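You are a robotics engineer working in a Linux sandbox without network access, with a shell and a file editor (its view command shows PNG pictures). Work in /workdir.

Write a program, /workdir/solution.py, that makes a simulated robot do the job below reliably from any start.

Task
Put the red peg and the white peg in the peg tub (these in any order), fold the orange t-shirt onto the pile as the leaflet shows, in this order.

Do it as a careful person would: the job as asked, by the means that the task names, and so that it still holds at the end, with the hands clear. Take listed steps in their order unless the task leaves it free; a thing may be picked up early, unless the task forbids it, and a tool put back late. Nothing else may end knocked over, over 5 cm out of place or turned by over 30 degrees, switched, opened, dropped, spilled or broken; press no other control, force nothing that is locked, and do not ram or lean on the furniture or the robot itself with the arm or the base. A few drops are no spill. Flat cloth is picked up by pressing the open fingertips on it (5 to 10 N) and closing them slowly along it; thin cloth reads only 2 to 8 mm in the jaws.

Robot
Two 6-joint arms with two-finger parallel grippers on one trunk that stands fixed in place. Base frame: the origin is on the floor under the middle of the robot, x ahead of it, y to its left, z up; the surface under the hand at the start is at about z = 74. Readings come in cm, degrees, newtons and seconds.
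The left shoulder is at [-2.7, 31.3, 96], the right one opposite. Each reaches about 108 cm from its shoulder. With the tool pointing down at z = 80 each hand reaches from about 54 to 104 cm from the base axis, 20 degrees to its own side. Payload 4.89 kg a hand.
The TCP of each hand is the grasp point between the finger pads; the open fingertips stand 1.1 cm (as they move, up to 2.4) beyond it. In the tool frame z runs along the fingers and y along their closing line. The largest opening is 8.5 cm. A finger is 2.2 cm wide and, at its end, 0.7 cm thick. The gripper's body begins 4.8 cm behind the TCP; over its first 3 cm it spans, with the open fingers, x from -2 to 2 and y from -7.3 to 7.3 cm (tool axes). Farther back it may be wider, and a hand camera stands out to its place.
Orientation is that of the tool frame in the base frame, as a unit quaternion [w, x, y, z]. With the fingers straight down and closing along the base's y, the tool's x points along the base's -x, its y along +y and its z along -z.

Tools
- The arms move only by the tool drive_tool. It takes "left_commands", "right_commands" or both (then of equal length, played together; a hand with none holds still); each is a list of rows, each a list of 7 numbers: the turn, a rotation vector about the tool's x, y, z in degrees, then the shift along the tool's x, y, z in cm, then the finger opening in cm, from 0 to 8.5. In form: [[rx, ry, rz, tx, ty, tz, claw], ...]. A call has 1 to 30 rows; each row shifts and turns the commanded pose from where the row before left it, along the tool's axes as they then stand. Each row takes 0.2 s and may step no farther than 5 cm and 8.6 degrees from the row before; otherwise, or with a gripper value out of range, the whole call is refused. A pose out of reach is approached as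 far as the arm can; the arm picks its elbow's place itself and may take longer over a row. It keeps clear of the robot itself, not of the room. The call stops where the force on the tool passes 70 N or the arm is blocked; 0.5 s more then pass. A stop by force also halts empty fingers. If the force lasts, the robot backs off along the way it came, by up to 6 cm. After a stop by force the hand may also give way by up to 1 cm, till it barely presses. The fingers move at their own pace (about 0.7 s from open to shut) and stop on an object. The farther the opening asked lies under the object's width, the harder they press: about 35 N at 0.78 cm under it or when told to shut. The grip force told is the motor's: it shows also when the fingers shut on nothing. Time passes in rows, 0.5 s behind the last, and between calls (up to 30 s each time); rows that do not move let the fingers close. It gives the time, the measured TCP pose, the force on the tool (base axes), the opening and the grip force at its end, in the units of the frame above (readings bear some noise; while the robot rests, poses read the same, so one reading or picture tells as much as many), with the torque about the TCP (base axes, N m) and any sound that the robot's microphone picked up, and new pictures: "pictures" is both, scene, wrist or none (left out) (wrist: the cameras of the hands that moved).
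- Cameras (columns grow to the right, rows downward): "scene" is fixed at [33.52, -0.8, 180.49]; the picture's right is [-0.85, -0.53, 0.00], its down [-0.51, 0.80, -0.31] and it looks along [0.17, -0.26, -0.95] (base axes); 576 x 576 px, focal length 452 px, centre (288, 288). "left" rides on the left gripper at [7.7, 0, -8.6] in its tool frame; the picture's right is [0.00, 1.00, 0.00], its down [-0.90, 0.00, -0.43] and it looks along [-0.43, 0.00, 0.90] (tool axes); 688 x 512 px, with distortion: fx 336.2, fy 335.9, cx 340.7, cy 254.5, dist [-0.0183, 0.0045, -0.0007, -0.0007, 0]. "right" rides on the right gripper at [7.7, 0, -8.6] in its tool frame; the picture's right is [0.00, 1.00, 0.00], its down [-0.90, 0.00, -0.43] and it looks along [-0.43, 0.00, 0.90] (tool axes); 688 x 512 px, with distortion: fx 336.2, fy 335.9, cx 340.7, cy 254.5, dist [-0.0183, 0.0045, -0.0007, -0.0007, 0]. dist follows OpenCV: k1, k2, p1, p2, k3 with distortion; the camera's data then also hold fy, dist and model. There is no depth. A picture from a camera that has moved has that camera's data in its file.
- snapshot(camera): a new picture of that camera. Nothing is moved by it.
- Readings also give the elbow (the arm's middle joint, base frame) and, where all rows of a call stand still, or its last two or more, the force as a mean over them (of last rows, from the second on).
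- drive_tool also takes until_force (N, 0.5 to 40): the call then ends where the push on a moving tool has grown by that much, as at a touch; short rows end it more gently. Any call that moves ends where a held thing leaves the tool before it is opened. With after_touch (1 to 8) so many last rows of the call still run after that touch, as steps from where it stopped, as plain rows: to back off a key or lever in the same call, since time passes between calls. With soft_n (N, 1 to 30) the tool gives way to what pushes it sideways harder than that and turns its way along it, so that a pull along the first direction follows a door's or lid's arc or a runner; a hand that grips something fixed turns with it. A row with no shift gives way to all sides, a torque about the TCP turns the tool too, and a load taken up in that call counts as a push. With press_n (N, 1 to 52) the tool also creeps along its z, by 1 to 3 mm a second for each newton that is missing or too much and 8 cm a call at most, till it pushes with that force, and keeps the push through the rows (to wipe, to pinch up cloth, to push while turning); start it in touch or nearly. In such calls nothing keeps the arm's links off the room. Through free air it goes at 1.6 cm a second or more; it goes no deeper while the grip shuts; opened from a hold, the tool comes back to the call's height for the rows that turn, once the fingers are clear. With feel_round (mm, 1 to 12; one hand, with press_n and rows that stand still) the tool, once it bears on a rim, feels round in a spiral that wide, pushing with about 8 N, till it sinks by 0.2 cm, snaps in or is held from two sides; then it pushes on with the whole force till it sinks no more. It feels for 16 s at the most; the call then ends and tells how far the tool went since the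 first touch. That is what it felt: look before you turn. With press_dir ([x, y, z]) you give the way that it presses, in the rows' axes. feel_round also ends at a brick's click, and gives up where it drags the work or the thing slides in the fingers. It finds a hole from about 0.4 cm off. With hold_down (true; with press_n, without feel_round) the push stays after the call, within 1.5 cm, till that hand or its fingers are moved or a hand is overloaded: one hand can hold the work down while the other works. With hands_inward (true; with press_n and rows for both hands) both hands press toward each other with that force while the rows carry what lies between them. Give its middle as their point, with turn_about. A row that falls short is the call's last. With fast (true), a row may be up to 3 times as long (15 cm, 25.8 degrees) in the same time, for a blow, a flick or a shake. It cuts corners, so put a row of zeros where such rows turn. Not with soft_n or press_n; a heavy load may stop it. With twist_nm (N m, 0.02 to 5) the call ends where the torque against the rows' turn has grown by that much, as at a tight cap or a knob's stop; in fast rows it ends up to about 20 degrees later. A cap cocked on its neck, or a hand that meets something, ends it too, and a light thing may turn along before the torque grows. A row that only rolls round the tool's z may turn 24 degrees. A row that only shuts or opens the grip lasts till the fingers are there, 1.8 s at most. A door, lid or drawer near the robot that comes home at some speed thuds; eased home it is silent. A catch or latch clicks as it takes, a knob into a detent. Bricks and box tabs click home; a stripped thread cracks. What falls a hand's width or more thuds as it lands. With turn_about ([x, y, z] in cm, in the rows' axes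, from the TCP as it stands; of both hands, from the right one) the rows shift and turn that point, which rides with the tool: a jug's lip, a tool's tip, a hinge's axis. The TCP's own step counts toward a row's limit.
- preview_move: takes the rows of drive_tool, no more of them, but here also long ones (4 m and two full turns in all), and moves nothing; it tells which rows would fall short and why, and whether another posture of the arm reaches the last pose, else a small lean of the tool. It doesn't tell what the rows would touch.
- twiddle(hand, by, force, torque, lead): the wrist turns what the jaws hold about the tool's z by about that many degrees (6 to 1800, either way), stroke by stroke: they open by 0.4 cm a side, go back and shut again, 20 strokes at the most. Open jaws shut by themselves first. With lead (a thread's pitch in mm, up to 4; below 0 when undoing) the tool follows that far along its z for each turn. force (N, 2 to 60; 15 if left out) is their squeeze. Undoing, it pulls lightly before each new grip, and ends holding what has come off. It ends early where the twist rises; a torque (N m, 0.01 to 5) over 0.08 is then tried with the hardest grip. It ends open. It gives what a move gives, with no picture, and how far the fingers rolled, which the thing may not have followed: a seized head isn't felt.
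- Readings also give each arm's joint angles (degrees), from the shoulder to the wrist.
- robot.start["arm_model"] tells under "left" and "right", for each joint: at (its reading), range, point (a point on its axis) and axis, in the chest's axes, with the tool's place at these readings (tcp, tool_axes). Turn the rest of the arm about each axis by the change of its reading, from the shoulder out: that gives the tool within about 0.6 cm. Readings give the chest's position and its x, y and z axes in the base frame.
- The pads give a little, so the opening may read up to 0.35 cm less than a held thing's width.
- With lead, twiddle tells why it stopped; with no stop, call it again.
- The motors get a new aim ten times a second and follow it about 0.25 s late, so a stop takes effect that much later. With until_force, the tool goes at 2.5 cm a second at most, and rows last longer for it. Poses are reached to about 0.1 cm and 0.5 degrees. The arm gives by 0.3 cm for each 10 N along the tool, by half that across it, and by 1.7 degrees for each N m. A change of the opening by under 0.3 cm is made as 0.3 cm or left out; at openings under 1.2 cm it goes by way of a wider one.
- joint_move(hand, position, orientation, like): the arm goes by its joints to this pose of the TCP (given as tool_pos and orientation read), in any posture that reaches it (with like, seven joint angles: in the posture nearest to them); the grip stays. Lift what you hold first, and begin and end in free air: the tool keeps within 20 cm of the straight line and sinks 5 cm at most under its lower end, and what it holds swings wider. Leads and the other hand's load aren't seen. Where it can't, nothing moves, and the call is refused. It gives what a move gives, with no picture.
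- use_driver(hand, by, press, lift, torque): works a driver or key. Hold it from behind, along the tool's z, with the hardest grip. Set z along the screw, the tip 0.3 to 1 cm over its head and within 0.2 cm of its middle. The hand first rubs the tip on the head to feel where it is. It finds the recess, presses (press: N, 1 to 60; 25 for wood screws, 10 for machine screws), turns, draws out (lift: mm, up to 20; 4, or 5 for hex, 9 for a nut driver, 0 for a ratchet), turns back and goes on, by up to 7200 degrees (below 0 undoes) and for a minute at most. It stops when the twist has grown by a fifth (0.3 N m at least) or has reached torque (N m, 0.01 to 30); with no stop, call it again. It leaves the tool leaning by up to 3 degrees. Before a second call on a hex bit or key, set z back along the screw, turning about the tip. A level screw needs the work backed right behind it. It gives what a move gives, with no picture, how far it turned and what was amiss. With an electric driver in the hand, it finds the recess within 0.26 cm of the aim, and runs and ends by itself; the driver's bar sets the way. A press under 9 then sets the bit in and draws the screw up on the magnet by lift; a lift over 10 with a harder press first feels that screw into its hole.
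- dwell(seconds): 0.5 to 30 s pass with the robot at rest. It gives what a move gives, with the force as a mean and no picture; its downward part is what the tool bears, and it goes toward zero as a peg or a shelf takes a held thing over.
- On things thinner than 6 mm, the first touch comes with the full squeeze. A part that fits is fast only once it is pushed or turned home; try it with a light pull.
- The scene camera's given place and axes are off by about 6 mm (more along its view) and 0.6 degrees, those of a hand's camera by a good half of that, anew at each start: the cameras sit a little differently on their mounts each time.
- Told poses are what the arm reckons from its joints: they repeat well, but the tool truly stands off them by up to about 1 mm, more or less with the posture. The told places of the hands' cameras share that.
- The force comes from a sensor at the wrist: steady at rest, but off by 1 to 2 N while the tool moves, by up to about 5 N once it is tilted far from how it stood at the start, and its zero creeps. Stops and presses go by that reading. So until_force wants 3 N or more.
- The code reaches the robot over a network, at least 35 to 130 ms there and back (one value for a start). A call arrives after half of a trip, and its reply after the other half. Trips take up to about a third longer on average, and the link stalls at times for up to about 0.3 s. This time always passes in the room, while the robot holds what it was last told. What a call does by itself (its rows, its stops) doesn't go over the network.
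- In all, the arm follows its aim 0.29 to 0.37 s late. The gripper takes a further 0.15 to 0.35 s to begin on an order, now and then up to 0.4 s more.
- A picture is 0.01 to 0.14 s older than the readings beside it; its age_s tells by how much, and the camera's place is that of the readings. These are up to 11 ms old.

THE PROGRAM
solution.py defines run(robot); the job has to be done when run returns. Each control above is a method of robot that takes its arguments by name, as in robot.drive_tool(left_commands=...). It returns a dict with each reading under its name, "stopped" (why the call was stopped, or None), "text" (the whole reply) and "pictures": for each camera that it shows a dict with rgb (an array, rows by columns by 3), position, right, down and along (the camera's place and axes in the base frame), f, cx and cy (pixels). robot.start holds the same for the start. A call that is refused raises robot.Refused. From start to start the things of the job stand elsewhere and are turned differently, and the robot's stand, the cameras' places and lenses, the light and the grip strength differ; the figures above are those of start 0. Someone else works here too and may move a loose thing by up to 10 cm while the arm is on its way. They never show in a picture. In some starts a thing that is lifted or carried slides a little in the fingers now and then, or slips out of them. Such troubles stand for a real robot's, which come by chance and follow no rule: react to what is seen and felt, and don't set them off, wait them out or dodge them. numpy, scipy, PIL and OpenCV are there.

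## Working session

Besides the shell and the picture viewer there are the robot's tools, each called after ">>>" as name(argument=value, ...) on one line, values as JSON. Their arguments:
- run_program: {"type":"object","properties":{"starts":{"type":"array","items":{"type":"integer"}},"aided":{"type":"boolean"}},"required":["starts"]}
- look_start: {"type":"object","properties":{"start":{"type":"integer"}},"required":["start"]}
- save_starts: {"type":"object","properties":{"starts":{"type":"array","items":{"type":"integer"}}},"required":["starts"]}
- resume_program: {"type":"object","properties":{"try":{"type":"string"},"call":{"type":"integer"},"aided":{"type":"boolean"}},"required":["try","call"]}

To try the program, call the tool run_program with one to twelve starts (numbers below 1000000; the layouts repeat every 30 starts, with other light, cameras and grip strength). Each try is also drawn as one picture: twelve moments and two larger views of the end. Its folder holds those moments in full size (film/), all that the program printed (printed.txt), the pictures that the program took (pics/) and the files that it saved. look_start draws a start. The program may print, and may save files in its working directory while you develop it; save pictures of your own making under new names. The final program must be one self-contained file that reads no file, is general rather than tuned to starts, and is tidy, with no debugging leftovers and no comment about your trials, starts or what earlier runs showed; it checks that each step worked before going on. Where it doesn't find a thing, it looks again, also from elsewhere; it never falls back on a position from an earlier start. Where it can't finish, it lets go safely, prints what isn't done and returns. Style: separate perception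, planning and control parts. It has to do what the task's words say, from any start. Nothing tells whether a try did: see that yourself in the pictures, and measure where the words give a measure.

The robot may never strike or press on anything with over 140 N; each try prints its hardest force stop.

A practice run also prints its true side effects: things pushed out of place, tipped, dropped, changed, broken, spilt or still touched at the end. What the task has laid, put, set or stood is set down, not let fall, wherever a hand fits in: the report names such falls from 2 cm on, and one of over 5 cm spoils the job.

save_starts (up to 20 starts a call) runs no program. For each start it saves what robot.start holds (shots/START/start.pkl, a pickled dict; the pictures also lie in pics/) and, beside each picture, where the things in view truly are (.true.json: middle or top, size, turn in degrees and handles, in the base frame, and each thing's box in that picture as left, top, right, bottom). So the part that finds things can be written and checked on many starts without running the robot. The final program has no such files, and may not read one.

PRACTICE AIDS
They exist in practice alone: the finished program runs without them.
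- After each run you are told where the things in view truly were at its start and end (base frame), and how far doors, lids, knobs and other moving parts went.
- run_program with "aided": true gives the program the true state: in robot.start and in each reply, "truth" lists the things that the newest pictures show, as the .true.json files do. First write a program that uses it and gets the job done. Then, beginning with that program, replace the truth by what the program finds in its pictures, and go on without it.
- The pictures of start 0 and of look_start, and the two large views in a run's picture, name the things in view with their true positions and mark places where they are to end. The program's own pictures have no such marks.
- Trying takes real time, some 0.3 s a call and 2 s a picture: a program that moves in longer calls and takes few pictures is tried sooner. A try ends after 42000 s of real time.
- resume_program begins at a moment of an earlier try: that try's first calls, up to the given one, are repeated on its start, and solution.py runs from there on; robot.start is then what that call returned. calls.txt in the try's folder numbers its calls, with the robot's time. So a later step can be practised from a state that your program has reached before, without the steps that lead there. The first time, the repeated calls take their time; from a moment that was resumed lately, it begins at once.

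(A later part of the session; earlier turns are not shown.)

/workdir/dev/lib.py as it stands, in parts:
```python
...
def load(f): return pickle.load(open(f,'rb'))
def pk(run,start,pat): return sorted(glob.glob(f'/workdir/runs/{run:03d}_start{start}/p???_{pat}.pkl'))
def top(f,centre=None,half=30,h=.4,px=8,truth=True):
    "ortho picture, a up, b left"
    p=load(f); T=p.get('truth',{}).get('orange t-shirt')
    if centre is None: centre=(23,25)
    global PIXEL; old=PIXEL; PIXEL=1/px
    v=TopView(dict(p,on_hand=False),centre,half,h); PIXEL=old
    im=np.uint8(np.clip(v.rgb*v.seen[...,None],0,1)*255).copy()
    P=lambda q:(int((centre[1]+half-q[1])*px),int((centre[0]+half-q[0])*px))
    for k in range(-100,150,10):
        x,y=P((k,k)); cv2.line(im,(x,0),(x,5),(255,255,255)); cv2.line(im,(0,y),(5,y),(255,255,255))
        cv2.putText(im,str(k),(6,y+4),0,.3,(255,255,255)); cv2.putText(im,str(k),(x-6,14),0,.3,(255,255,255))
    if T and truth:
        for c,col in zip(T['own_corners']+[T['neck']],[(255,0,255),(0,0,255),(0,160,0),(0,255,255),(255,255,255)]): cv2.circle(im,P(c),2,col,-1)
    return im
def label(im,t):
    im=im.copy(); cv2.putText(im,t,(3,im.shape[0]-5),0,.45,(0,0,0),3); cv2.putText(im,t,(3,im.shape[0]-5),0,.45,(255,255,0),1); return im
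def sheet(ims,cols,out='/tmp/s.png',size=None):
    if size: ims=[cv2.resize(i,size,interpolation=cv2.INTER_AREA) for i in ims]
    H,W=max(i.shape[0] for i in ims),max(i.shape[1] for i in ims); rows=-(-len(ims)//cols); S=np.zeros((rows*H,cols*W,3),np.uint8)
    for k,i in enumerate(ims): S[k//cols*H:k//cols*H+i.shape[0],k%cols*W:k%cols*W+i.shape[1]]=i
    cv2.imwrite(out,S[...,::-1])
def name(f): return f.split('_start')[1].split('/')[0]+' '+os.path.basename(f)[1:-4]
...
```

View /tmp/s.png

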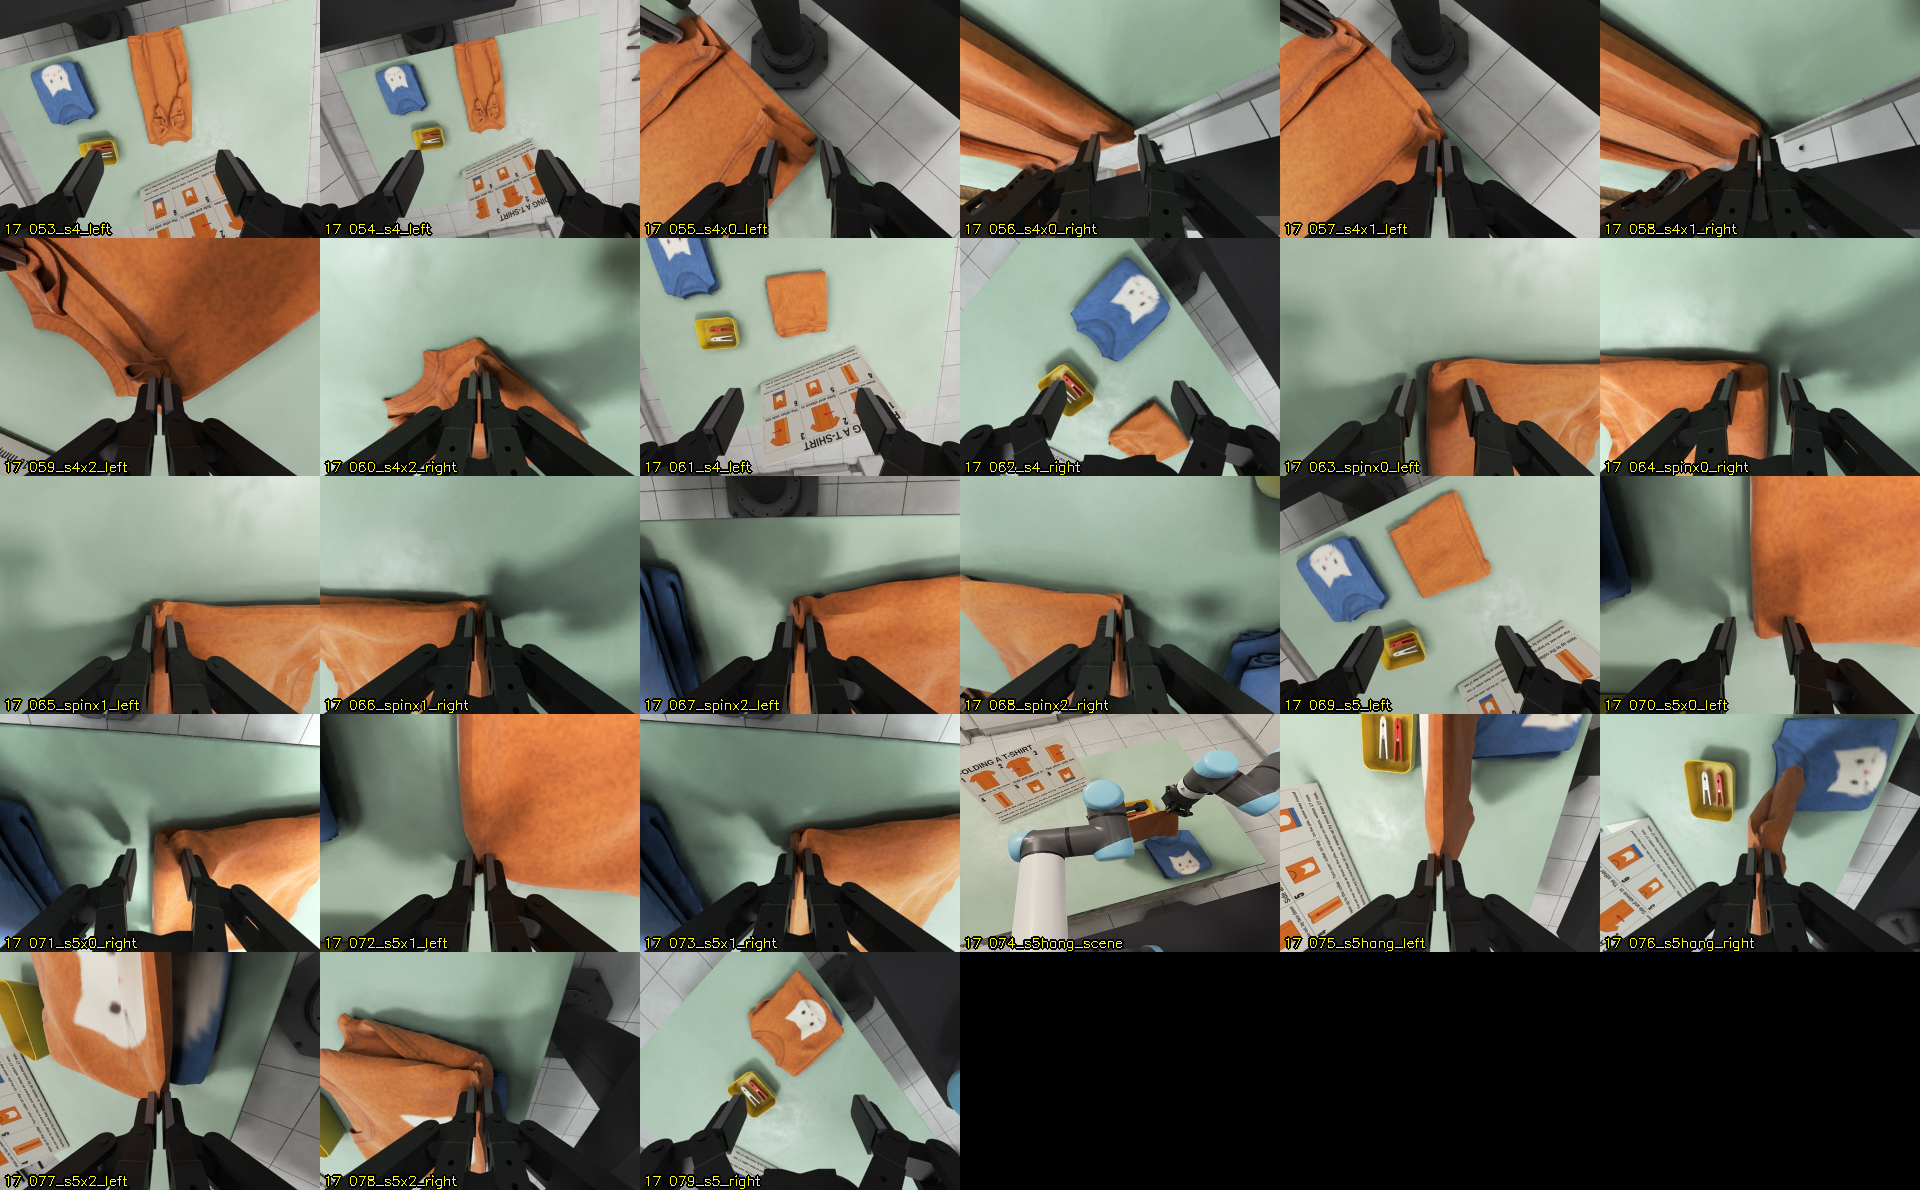

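```bash
cd /workdir; for s in 4 0 20 17 6 13 12; do echo "== $s $(grep LAYOUT runs/010_start$s/log.txt | cut -c1-150)"; grep "plan s4\|truth s4\|MEAS s4" runs/010_start$s/log.txt | uniq | cut -c1-300 | sed "s/'corners'/c/; s/'own_corners'/own/; s/'lies_open': [0-9.]*,//; s/   truth//" | awk '!seen[$1 $3 $4]++'; done; cat dev/chain.py
```

```text
== 4 LAYOUT 4 {'up': 'd', 'tr': 'd'} frame 0.0 arms [[-25.5, 64.3], [-25.5, -19.7]]
 s4 {'centre': [24.3, 25.0, 0.8], c: [[42.9, 16.4, 0.7], [43.6, 33.3, 1.0], [1.2, 34.1, 0.3], [2.0, 15.9, 0.3]], 'top_z': 77.5, own: [[2.2, 21.4, 1.7], [2.0, 29.9, 2.2], [34.7, 29.0, 2.1], [33.4, 21.1, 1.1]],  'neck': [43.8, 25.8, 0.2]}
MEAS s4 [1.8, 25.5] -0.7 len 42.4 
   plan s4 2.5 cost 5.3 pen 0 {'l': [2.5, 33.3, 134.3], 'r': [3.1, 17.7, 224.3]} 1.2s
 s4x0 {'centre': [24.3, 25.0, 0.8], c: [[42.9, 16.4, 0.7], [43.6, 33.3, 1.0], [1.2, 34.1, 0.2], [2.0, 15.9, 0.3]], 'top_z': 77.5, own: [[2.3, 21.4, 1.7], [2.0, 29.9, 2.2], [34.7, 29.0, 2.1], [33.4, 21.1, 1.1]],  'neck': [43.8, 25.8, 0.2]}
 s4x1 {'centre': [23.5, 24.9, 0.7], c: [[42.3, 16.4, 0.8], [42.9, 33.3, 1.1], [3.7, 34.7, 0.9], [1.7, 18.1, 0.1]], 'top_z': 77.4, own: [[1.9, 20.5, 1.7], [1.3, 30.8, 1.5], [33.9, 29.0, 2.1], [32.7, 21.0, 1.1]],  'neck': [43.2, 25.8, 0.2]}
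 s4x2 {'centre': [32.6, 24.6, 1.3], c: [[44.0, 16.8, 0.8], [44.0, 33.8, 1.1], [22.9, 33.9, 1.0], [23.1, 15.4, 1.1]], 'top_z': 79.7, own: [[41.3, 20.2, 1.4], [42.0, 29.3, 2.0], [36.7, 28.7, 1.3], [34.5, 21.2, 1.1]],  'neck': [44.6, 26.3, 0.2]}
 s4 {'centre': [32.6, 24.6, 1.3], c: [[44.0, 16.7, 0.7], [44.0, 33.8, 1.0], [22.9, 33.9, 0.9], [23.0, 15.4, 1.0]], 'top_z': 80.0, own: [[41.3, 20.0, 1.2], [41.7, 29.2, 1.2], [36.6, 28.7, 1.4], [34.5, 21.2, 1.1]],  'neck': [44.6, 26.3, 0.2]}
MEAS s4 [22.3, 23.8] 2.9 len 23.0 
== 0 LAYOUT 0 {'up': 'a', 'spin': 1, 'tr': 'a', 'scoop': 1, 'spinclose': (0,)} frame 0.5 arms [[-18.9, 81.4], [-19.6, -2.6]]
 s4 {'centre': [24.3, 26.2, 0.8], c: [[43.3, 19.5, 0.6], [43.1, 35.5, 1.0], [2.0, 36.1, 1.0], [2.0, 16.5, 0.4]], 'top_z': 78.0, own: [[1.8, 21.5, 1.0], [2.6, 30.5, 2.4], [32.4, 26.6, 2.2], [33.5, 20.7, 1.2]],  'neck': [43.9, 27.0, 0.2]}
MEAS s4 [1.3, 26.8] -0.3 len 43.7 
   plan s4 2.5 cost 7.6 pen 0 {'l': [2.4, 34.3, 179.7], 'r': [2.0, 19.1, 179.7]} 0.7s
 s4x0 {'centre': [24.3, 26.2, 0.8], c: [[43.3, 19.5, 0.6], [43.1, 35.5, 1.0], [1.9, 36.3, 0.2], [2.0, 16.5, 0.4]], 'top_z': 78.0, own: [[1.8, 21.5, 1.0], [2.5, 30.4, 2.3], [32.4, 26.6, 2.2], [33.5, 20.7, 1.2]],  'neck': [43.9, 27.0, 0.2]}
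 s4x1 {'centre': [24.3, 26.1, 0.8], c: [[43.3, 19.5, 0.6], [43.1, 35.5, 1.0], [3.9, 36.1, 0.2], [3.4, 16.4, 0.5]], 'top_z': 78.0, own: [[3.2, 21.4, 1.4], [3.6, 31.2, 2.7], [32.4, 26.6, 2.2], [33.5, 20.7, 1.2]],  'neck': [43.9, 27.0, 0.2]}
 s4x2 {'centre': [32.8, 26.0, 1.4], c: [[43.7, 17.7, 0.5], [43.5, 35.8, 1.0], [22.7, 35.4, 2.0], [24.2, 15.8, 2.0]], 'top_z': 78.0, own: [[41.3, 21.4, 3.5], [41.0, 30.6, 2.8], [33.7, 26.2, 2.2], [35.1, 20.6, 1.0]],  'neck': [44.5, 27.4, 0.2]}
 s4 {'centre': [32.7, 26.0, 1.3], c: [[43.7, 17.7, 0.6], [43.5, 35.8, 1.0], [22.5, 35.4, 1.8], [24.0, 15.9, 1.9]], 'top_z': 77.9, own: [[42.3, 21.4, 1.7], [41.4, 31.4, 1.4], [33.6, 26.3, 2.0], [35.0, 20.6, 1.1]],  'neck': [44.5, 27.4, 0.2]}
MEAS s4 [22.0, 25.4] 4.8 len 23.5 
== 20 LAYOUT 20 {'up': 'e', 'spin': 1, 'tr': 'd', 'spinclose': (90,)} frame 0.5 arms [[-18.8, 96.4], [-19.6, 12.4]]
 s4 {'centre': [22.8, 21.3, 0.9], c: [[42.4, 29.3, 0.6], [1.7, 32.1, 0.8], [0.0, 15.2, 0.1], [42.6, 14.3, 0.4]], 'top_z': 78.2, own: [[3.2, 16.0, 2.8], [2.3, 27.2, 2.5], [34.2, 18.6, 2.2], [34.3, 18.7, 1.5]],  'neck': [42.2, 19.8, 0.2]}
MEAS s4 [0.6, 22.4] -5.0 len 42.5 
   plan s4 2.5 cost 13.1 pen 0 {'l': [2.8, 30.4, 85.0], 'r': [2.2, 13.9, -95.0]} 3.1s
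 s4x0 {'centre': [22.8, 21.3, 0.8], c: [[42.4, 29.3, 0.6], [1.8, 32.1, 0.8], [0.0, 15.2, 0.2], [42.6, 14.3, 0.4]], 'top_z': 78.2, own: [[3.8, 16.0, 1.1], [2.1, 27.2, 2.0], [34.2, 18.6, 2.2], [34.3, 18.7, 1.5]],  'neck': [42.2, 19.8, 0.2]}
 s4x1 {'centre': [22.6, 21.4, 0.8], c: [[42.4, 29.2, 0.6], [0.8, 30.4, 0.1], [0.6, 14.5, 1.1], [42.4, 14.2, 0.4]], 'top_z': 78.2, own: [[3.2, 15.2, 0.9], [1.9, 28.7, 1.4], [33.9, 18.7, 2.2], [34.0, 18.7, 1.6]],  'neck': [42.0, 19.7, 0.2]}
 s4x2 {'centre': [33.0, 20.7, 1.4], c: [[43.8, 28.7, 0.5], [25.9, 30.8, 1.1], [23.6, 12.7, 1.7], [43.4, 14.2, 0.4]], 'top_z': 78.7, own: [[40.1, 13.7, 2.7], [38.1, 24.3, 3.1], [35.4, 18.5, 1.8], [35.5, 18.8, 1.3]],  'neck': [43.2, 19.5, 0.2]}
 s4 {'centre': [33.0, 20.8, 1.5], c: [[43.8, 29.1, 0.5], [25.8, 30.8, 1.0], [23.4, 12.8, 1.5], [43.4, 14.0, 0.4]], 'top_z': 79.1, own: [[40.9, 13.6, 2.3], [38.9, 23.5, 3.3], [35.4, 18.5, 1.9], [35.5, 18.9, 1.3]],  'neck': [43.3, 19.6, 0.2]}
MEAS s4 [23.8, 21.6] -6.4 len 21.1 
== 17 LAYOUT 17 {'up': 'd', 'mirror': 0, 'spin': 2, 'tr': 'a'} frame 0.0 arms [[-20.2, 34.2], [-20.2, -49.8]]
 s4 {'centre': [22.7, 27.3, 0.7], c: [[42.2, 34.7, 0.9], [1.1, 37.4, 0.9], [-0.4, 18.8, 0.5], [40.9, 17.2, 0.6]], 'top_z': 77.5, own: [[0.9, 23.6, 1.1], [1.8, 32.5, 1.8], [32.7, 31.9, 1.5], [31.9, 23.4, 1.5]],  'neck': [42.0, 27.1, 0.2]}
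MEAS s4 [0.3, 28.0] -1.7 len 43.4 
   plan s4 2.5 cost 18.3 pen 0 {'l': [1.9, 36.2, 133.3], 'r': [1.0, 19.5, 223.3]} 9.3s
 s4x0 {'centre': [22.7, 27.3, 0.7], c: [[42.2, 34.7, 0.9], [0.2, 36.5, 0.7], [-0.4, 18.8, 0.4], [40.9, 17.2, 0.6]], 'top_z': 77.5, own: [[0.9, 23.7, 1.1], [1.8, 32.5, 1.8], [32.7, 31.9, 1.5], [31.9, 23.4, 1.5]],  'neck': [42.0, 27.1, 0.2]}
 s4x1 {'centre': [22.1, 27.3, 0.7], c: [[41.8, 34.7, 1.0], [2.8, 37.7, 0.3], [-0.2, 19.0, 0.3], [40.6, 17.3, 0.6]], 'top_z': 77.5, own: [[-0.1, 23.6, 1.4], [0.9, 33.1, 2.0], [32.3, 31.8, 1.5], [31.5, 23.4, 1.5]],  'neck': [41.7, 27.1, 0.2]}
 s4x2 {'centre': [32.3, 27.1, 1.3], c: [[41.6, 17.5, 0.3], [42.1, 34.8, 0.4], [23.9, 37.6, 1.4], [23.2, 17.5, 2.1]], 'top_z': 78.3, own: [[39.0, 23.0, 3.7], [39.8, 31.8, 3.8], [33.2, 31.8, 1.4], [33.1, 24.2, 1.4]],  'neck': [42.4, 27.3, 0.2]}
 s4 {'centre': [32.4, 27.2, 1.2], c: [[43.9, 19.2, 1.0], [43.6, 36.3, 1.5], [23.6, 37.5, 2.4], [23.0, 17.5, 1.9]], 'top_z': 77.6, own: [[43.9, 23.4, 0.4], [43.9, 32.7, 0.5], [33.1, 31.8, 1.3], [33.0, 24.2, 1.4]],  'neck': [42.4, 27.3, 0.2]}
MEAS s4 [23.0, 27.2] -0.2 len 21.6 
== 6 LAYOUT 6 {'up': 'b', 'spin': 1, 'tr': 'd', 'trmirror': 0, 'scoop': 1, 'lean': 40, 'press': 2.5, 'spinclose': (0,)} frame 0.5 arms [[-19.2, 63.5], [-19
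 s4 {'centre': [23.7, 22.9, 0.8], c: [[41.7, 13.1, 0.8], [42.8, 31.3, 1.0], [1.7, 33.3, 1.3], [1.3, 14.0, 1.3]], 'top_z': 77.6, own: [[1.5, 18.4, 1.5], [1.5, 28.3, 1.2], [31.7, 30.2, 1.7], [33.8, 16.3, 1.4]],  'neck': [43.2, 22.6, 0.2]}
MEAS s4 [1.3, 23.3] -1.7 len 41.9 
   plan s4 2.5 cost 20.9 pen 0 {'l': [1.9, 31.0, 88.3], 'r': [2.0, 15.9, -91.7]} 14.1s
 s4x0 {'centre': [23.7, 22.9, 0.8], c: [[41.7, 13.1, 0.8], [42.8, 31.3, 1.0], [1.7, 33.3, 1.0], [1.3, 14.0, 1.0]], 'top_z': 77.6, own: [[1.5, 18.5, 1.4], [1.5, 28.3, 0.9], [31.7, 30.2, 1.7], [33.8, 16.3, 1.4]],  'neck': [43.2, 22.6, 0.2]}
 s4x1 {'centre': [23.5, 22.9, 0.8], c: [[41.6, 13.2, 0.9], [42.8, 31.3, 1.1], [1.5, 30.7, 0.4], [0.6, 17.4, 0.2]], 'top_z': 77.5, own: [[1.9, 19.2, 0.7], [1.3, 27.9, 0.6], [31.5, 30.3, 1.7], [33.7, 16.3, 1.4]],  'neck': [43.1, 22.7, 0.2]}
 s4x2 {'centre': [33.2, 22.7, 1.3], c: [[44.4, 31.0, 1.0], [25.0, 33.0, 0.9], [23.9, 13.6, 2.1], [42.6, 13.2, 1.0]], 'top_z': 79.2, own: [[37.7, 17.9, 3.4], [38.2, 26.9, 2.5], [34.5, 30.2, 0.9], [35.4, 16.6, 0.8]],  'neck': [44.4, 22.4, 0.2]}
 s4 {'centre': [33.1, 22.9, 1.4], c: [[44.2, 31.6, 1.0], [24.9, 33.1, 0.7], [23.8, 13.7, 2.0], [42.8, 13.3, 0.9]], 'top_z': 79.4, own: [[39.4, 19.0, 3.8], [39.8, 26.1, 3.3], [34.3, 30.5, 1.1], [35.4, 16.8, 1.1]],  'neck': [44.3, 22.7, 0.2]}
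MEAS s4 [23.4, 21.6] 4.3 len 21.8 
== 13 LAYOUT 13 {'up': 'a', 'spin': 1, 'tr': 'd', 'trmirror': 0, 'scoop': 1, 'spinclose': (90,), 'press': 7} frame 0.0 arms [[-49.7, 67.0], [-49.7, -17.0]]
 s4 {'centre': [23.1, 22.7, 0.9], c: [[43.7, 16.5, 0.2], [42.1, 31.7, 0.4], [0.9, 31.6, 0.4], [0.3, 14.0, 1.2]], 'top_z': 78.2, own: [[0.7, 18.9, 1.7], [2.0, 27.6, 1.9], [31.5, 28.4, 2.0], [30.7, 16.6, 2.4]],  'neck': [42.9, 21.8, 0.2]}
MEAS s4 [0.7, 23.2] -1.4 len 42.7 
   plan s4 2.5 cost 6.6 pen 0 {'l': [1.7, 30.5, 178.6], 'r': [0.7, 15.9, 178.6]} 0.8s
 s4x0 {'centre': [23.1, 22.7, 0.9], c: [[43.7, 16.5, 0.2], [42.1, 31.7, 0.4], [0.9, 31.6, 0.4], [0.3, 14.0, 1.2]], 'top_z': 78.2, own: [[0.7, 18.9, 1.7], [2.1, 27.6, 1.9], [31.5, 28.4, 2.0], [30.7, 16.6, 2.4]],  'neck': [42.9, 21.8, 0.2]}
 s4x1 {'centre': [23.1, 22.8, 0.8], c: [[42.1, 31.6, 0.4], [3.2, 32.2, 0.1], [1.3, 14.6, 0.6], [42.0, 14.9, 0.5]], 'top_z': 78.2, own: [[1.3, 18.3, 1.3], [3.2, 28.2, 2.3], [31.5, 28.4, 1.9], [30.6, 16.5, 2.4]],  'neck': [42.8, 21.8, 0.2]}
 s4x2 {'centre': [31.6, 22.1, 1.4], c: [[42.4, 13.5, 0.9], [42.7, 32.0, 0.4], [21.1, 31.1, 1.6], [22.4, 12.5, 1.1]], 'top_z': 79.1, own: [[37.8, 17.6, 3.2], [37.4, 27.4, 4.5], [32.7, 27.4, 1.5], [32.9, 16.2, 1.6]],  'neck': [43.9, 22.2, 0.2]}
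 s4 {'centre': [31.5, 22.1, 1.3], c: [[42.4, 13.5, 0.9], [42.7, 32.1, 0.4], [20.8, 31.1, 1.1], [22.3, 12.5, 1.0]], 'top_z': 79.0, own: [[41.0, 17.8, 2.6], [38.8, 27.2, 2.9], [32.5, 27.4, 1.5], [32.6, 16.3, 1.8]],  'neck': [43.9, 22.2, 0.2]}
MEAS s4 [21.0, 21.9] 1.4 len 23.5 
== 12 LAYOUT 12 {'up': 'e', 'spin': 2, 'tr': 'd', 'trmirror': 0, 'lean': 0} frame -0.5 arms [[-44.2, 44.6], [-43.4, -39.4]]
 s4 {'centre': [23.5, 25.6, 1.0], c: [[40.4, 16.3, 0.6], [40.7, 36.9, 0.9], [2.6, 33.7, 1.3], [1.9, 16.2, 0.2]], 'top_z': 78.4, own: [[3.3, 21.2, 1.6], [3.5, 28.6, 1.7], [33.4, 32.7, 1.4], [30.3, 20.5, 3.0]],  'neck': [42.6, 23.3, 0.2]}
MEAS s4 [1.1, 25.4] 2.2 len 40.6 
   plan s4 2.5 cost 6.1 pen 0 {'l': [3.1, 33.7, 92.2], 'r': [3.4, 17.1, -87.8]} 2.9s
 s4x0 {'centre': [23.5, 25.6, 1.0], c: [[40.4, 16.3, 0.6], [40.7, 36.9, 0.9], [2.6, 33.7, 1.3], [1.9, 16.2, 0.2]], 'top_z': 78.4, own: [[3.3, 21.1, 1.6], [3.5, 28.7, 1.7], [33.4, 32.7, 1.4], [30.3, 20.5, 3.0]],  'neck': [42.6, 23.3, 0.2]}
 s4x2 {'centre': [23.5, 25.7, 1.0], c: [[40.4, 16.3, 0.6], [40.7, 36.9, 0.9], [1.6, 33.5, 0.1], [2.1, 16.8, 1.0]], 'top_z': 78.4, own: [[3.0, 20.0, 1.0], [3.0, 30.3, 1.5], [33.4, 32.7, 1.4], [30.3, 20.5, 3.0]],  'neck': [42.6, 23.3, 0.2]}
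 s4 {'centre': [23.5, 25.7, 1.0], c: [[40.4, 16.3, 0.6], [40.7, 36.9, 0.9], [1.8, 33.9, 1.1], [1.7, 16.4, 1.0]], 'top_z': 78.4, own: [[2.5, 20.1, 0.9], [3.2, 29.5, 1.6], [33.4, 32.7, 1.4], [30.3, 20.5, 3.0]],  'neck': [42.5, 23.3, 0.2]}
MEAS s4 [1.0, 25.5] 2.0 len 40.7 
 s4x0 {'centre': [23.5, 25.7, 1.0], c: [[40.4, 16.3, 0.6], [40.7, 36.9, 0.9], [1.8, 33.9, 1.1], [1.7, 16.5, 1.1]], 'top_z': 78.4, own: [[2.5, 20.0, 0.8], [3.2, 29.5, 1.6], [33.4, 32.7, 1.4], [30.3, 20.5, 3.0]],  'neck': [42.5, 23.3, 0.2]}
 s4x1 {'centre': [23.5, 25.8, 1.0], c: [[40.4, 16.3, 0.6], [40.7, 36.9, 0.9], [1.7, 33.7, 0.1], [2.0, 16.9, 0.2]], 'top_z': 78.4, own: [[2.6, 19.4, 0.5], [3.2, 31.2, 1.8], [33.4, 32.7, 1.4], [30.3, 20.5, 3.0]],  'neck': [42.5, 23.3, 0.2]}
 s4x2 {'centre': [31.6, 26.0, 1.5], c: [[41.5, 16.6, 0.7], [41.3, 36.9, 1.1], [23.4, 37.3, 1.8], [24.7, 15.4, 1.8]], 'top_z': 79.0, own: [[34.8, 21.2, 3.7], [35.2, 30.6, 4.0], [34.4, 32.2, 0.7], [32.5, 20.4, 1.1]],  'neck': [43.6, 23.6, 0.2]}
 s4 {'centre': [31.6, 25.9, 1.5], c: [[41.5, 16.4, 0.7], [41.4, 36.9, 0.9], [23.0, 37.2, 1.7], [24.5, 15.3, 1.4]], 'top_z': 79.2, own: [[39.0, 22.9, 3.8], [36.7, 29.4, 4.0], [34.3, 32.2, 1.1], [32.4, 20.4, 1.8]],  'neck': [43.6, 23.4, 0.3]}
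MEAS s4 [21.5, 25.8] 2.4 len 21.3 
import numpy as np, cv2
def sim(rows,start,L=40,N=20,drag=0.013,lin=0.5,tau=.12,mu=.5,T=None,dt=.002):
    "rows: list of (a,z) at 0.2 s; returns history"
    pts=np.array([start]+list(rows),float); ts=np.arange(len(pts))*.2; T=T or ts[-1]+.8
    l=L/N; X=np.stack([np.full(N+1,start[0],float),start[1]-l*np.arange(N+1)],1); V=X*0; h=np.array(start,float); h1=h.copy(); H=[]
    w=np.ones(N+1); w[0]=0
    for k in range(int(T/dt)):
        t=k*dt; aim=np.array([np.interp(t,ts,pts[:,i]) for i in (0,1)]); h1+=(aim-h1)*dt/(tau*.6); h+=(h1-h)*dt/(tau*.6)
        tg=np.gradient(X,axis=0); tg/=np.linalg.norm(tg,axis=1)[:,None]+1e-9; n=np.stack([-tg[:,1],tg[:,0]],1); vn=(V*n).sum(1)
        V+=dt*(np.array([0,-981.])-lin*V-(drag*np.abs(vn)*vn)[:,None]*n)
        P=X+V*dt; P[0]=h
        pen=np.clip(-P[:,1],0,None); P[:,1]+=pen; P0=P.copy()
        d=np.diff(P,axis=0); ln=np.linalg.norm(d,axis=1); u=d/ln[:,None]
        A=np.diag(w[:-1]+w[1:]+1e-6); c=-(u[:-1]*u[1:]).sum(1)*w[1:-1]; A+=np.diag(c,1)+np.diag(c,-1)
        lam=np.linalg.solve(A,ln-l); P[:-1]+=(w[:-1]*lam)[:,None]*u; P[1:]-=(w[1:]*lam)[:,None]*u
        p2=np.clip(-P[:,1],0,None); P[:,1]+=p2; pen=(pen+p2)*(P[:,1]<1e-3); dx=P[:,0]-X[:,0]; P[:,0]-=np.sign(dx)*np.minimum(np.abs(dx),mu*pen)*w
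        V=(P-X)/dt; X=P
        if k%25==0: H.append(X.copy())
    return np.array(H)
def draw(H,title):
    im=np.full((260,400,3),255,np.uint8)
    for i,X in enumerate(H):
        if i%2 and i<len(H)-1: continue
        f=i/len(H); cv2.polylines(im,[np.stack([230+X[:,0]*4,250-X[:,1]*4],1).astype(np.int32)],False,(int(255*(1-f)),0,int(255*f)),1,cv2.LINE_AA)
    cv2.putText(im,f'{title} end={H[-1][-1,0]:.0f} max={H[-1][:,0].max():.0f}',(3,14),0,.45,(0,0,0),1); cv2.line(im,(230,20),(230,255),(0,160,0),1); return im
if __name__=='__main__':
    ims=[]
    for drag,lin in ((0.013,.5),(0.03,2.)):
      for name,st,rows in [
        ('old',(-30,46),[(-15,46),(0,46),(-4,33),(-12,21),(-20,10),(-24,3)]),
        ('p1',(-28,44),[(-14,44),(0,44),(0,44),(0,30),(-4,17),(-12,6),(-16,3)]),
        ('p2',(-28,44),[(-14,44),(0,44),(0,44),(0,44),(0,30),(-4,17),(-12,6),(-16,3)]),
        ('pump',(0,44),[(-13,44),(-26,44),(-26,44),(-13,44),(0,44),(0,40),(0,26),(-4,13),(-10,4)]),
        ('pump2',(0,44),[(-13,44),(-26,44),(-26,44),(-13,44),(0,44),(0,32),(-2,18),(-8,6),(-10,3)]),
        ('small',(-14,43),[(0,43),(0,43),(0,39),(-3,28),(-12,18),(-22,9),(-28,3)]),
        ]: ims.append(draw(sim(rows,st,drag=drag,lin=lin),name))
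    cv2.imwrite('/tmp/a.png',np.vstack([np.hstack(ims[i:i+3]) for i in range(0,12,3)]))
```

```bash
cd /workdir; cat > /tmp/a.py <<'E'
from lib import *
ims=[]
for s in (0,13,17,4):
    fs=pk(10,s,'s4_*')
    for f in (fs[0],fs[-2]):
        T=load(f)['truth']['orange t-shirt']
        ims.append(label(top(f,centre=(22,T['centre'][1]),half=24,h=1.2,px=10),name(f)))
sheet(ims,4)
E
dev/py /tmp/a.py
```

```text
(no output)
```

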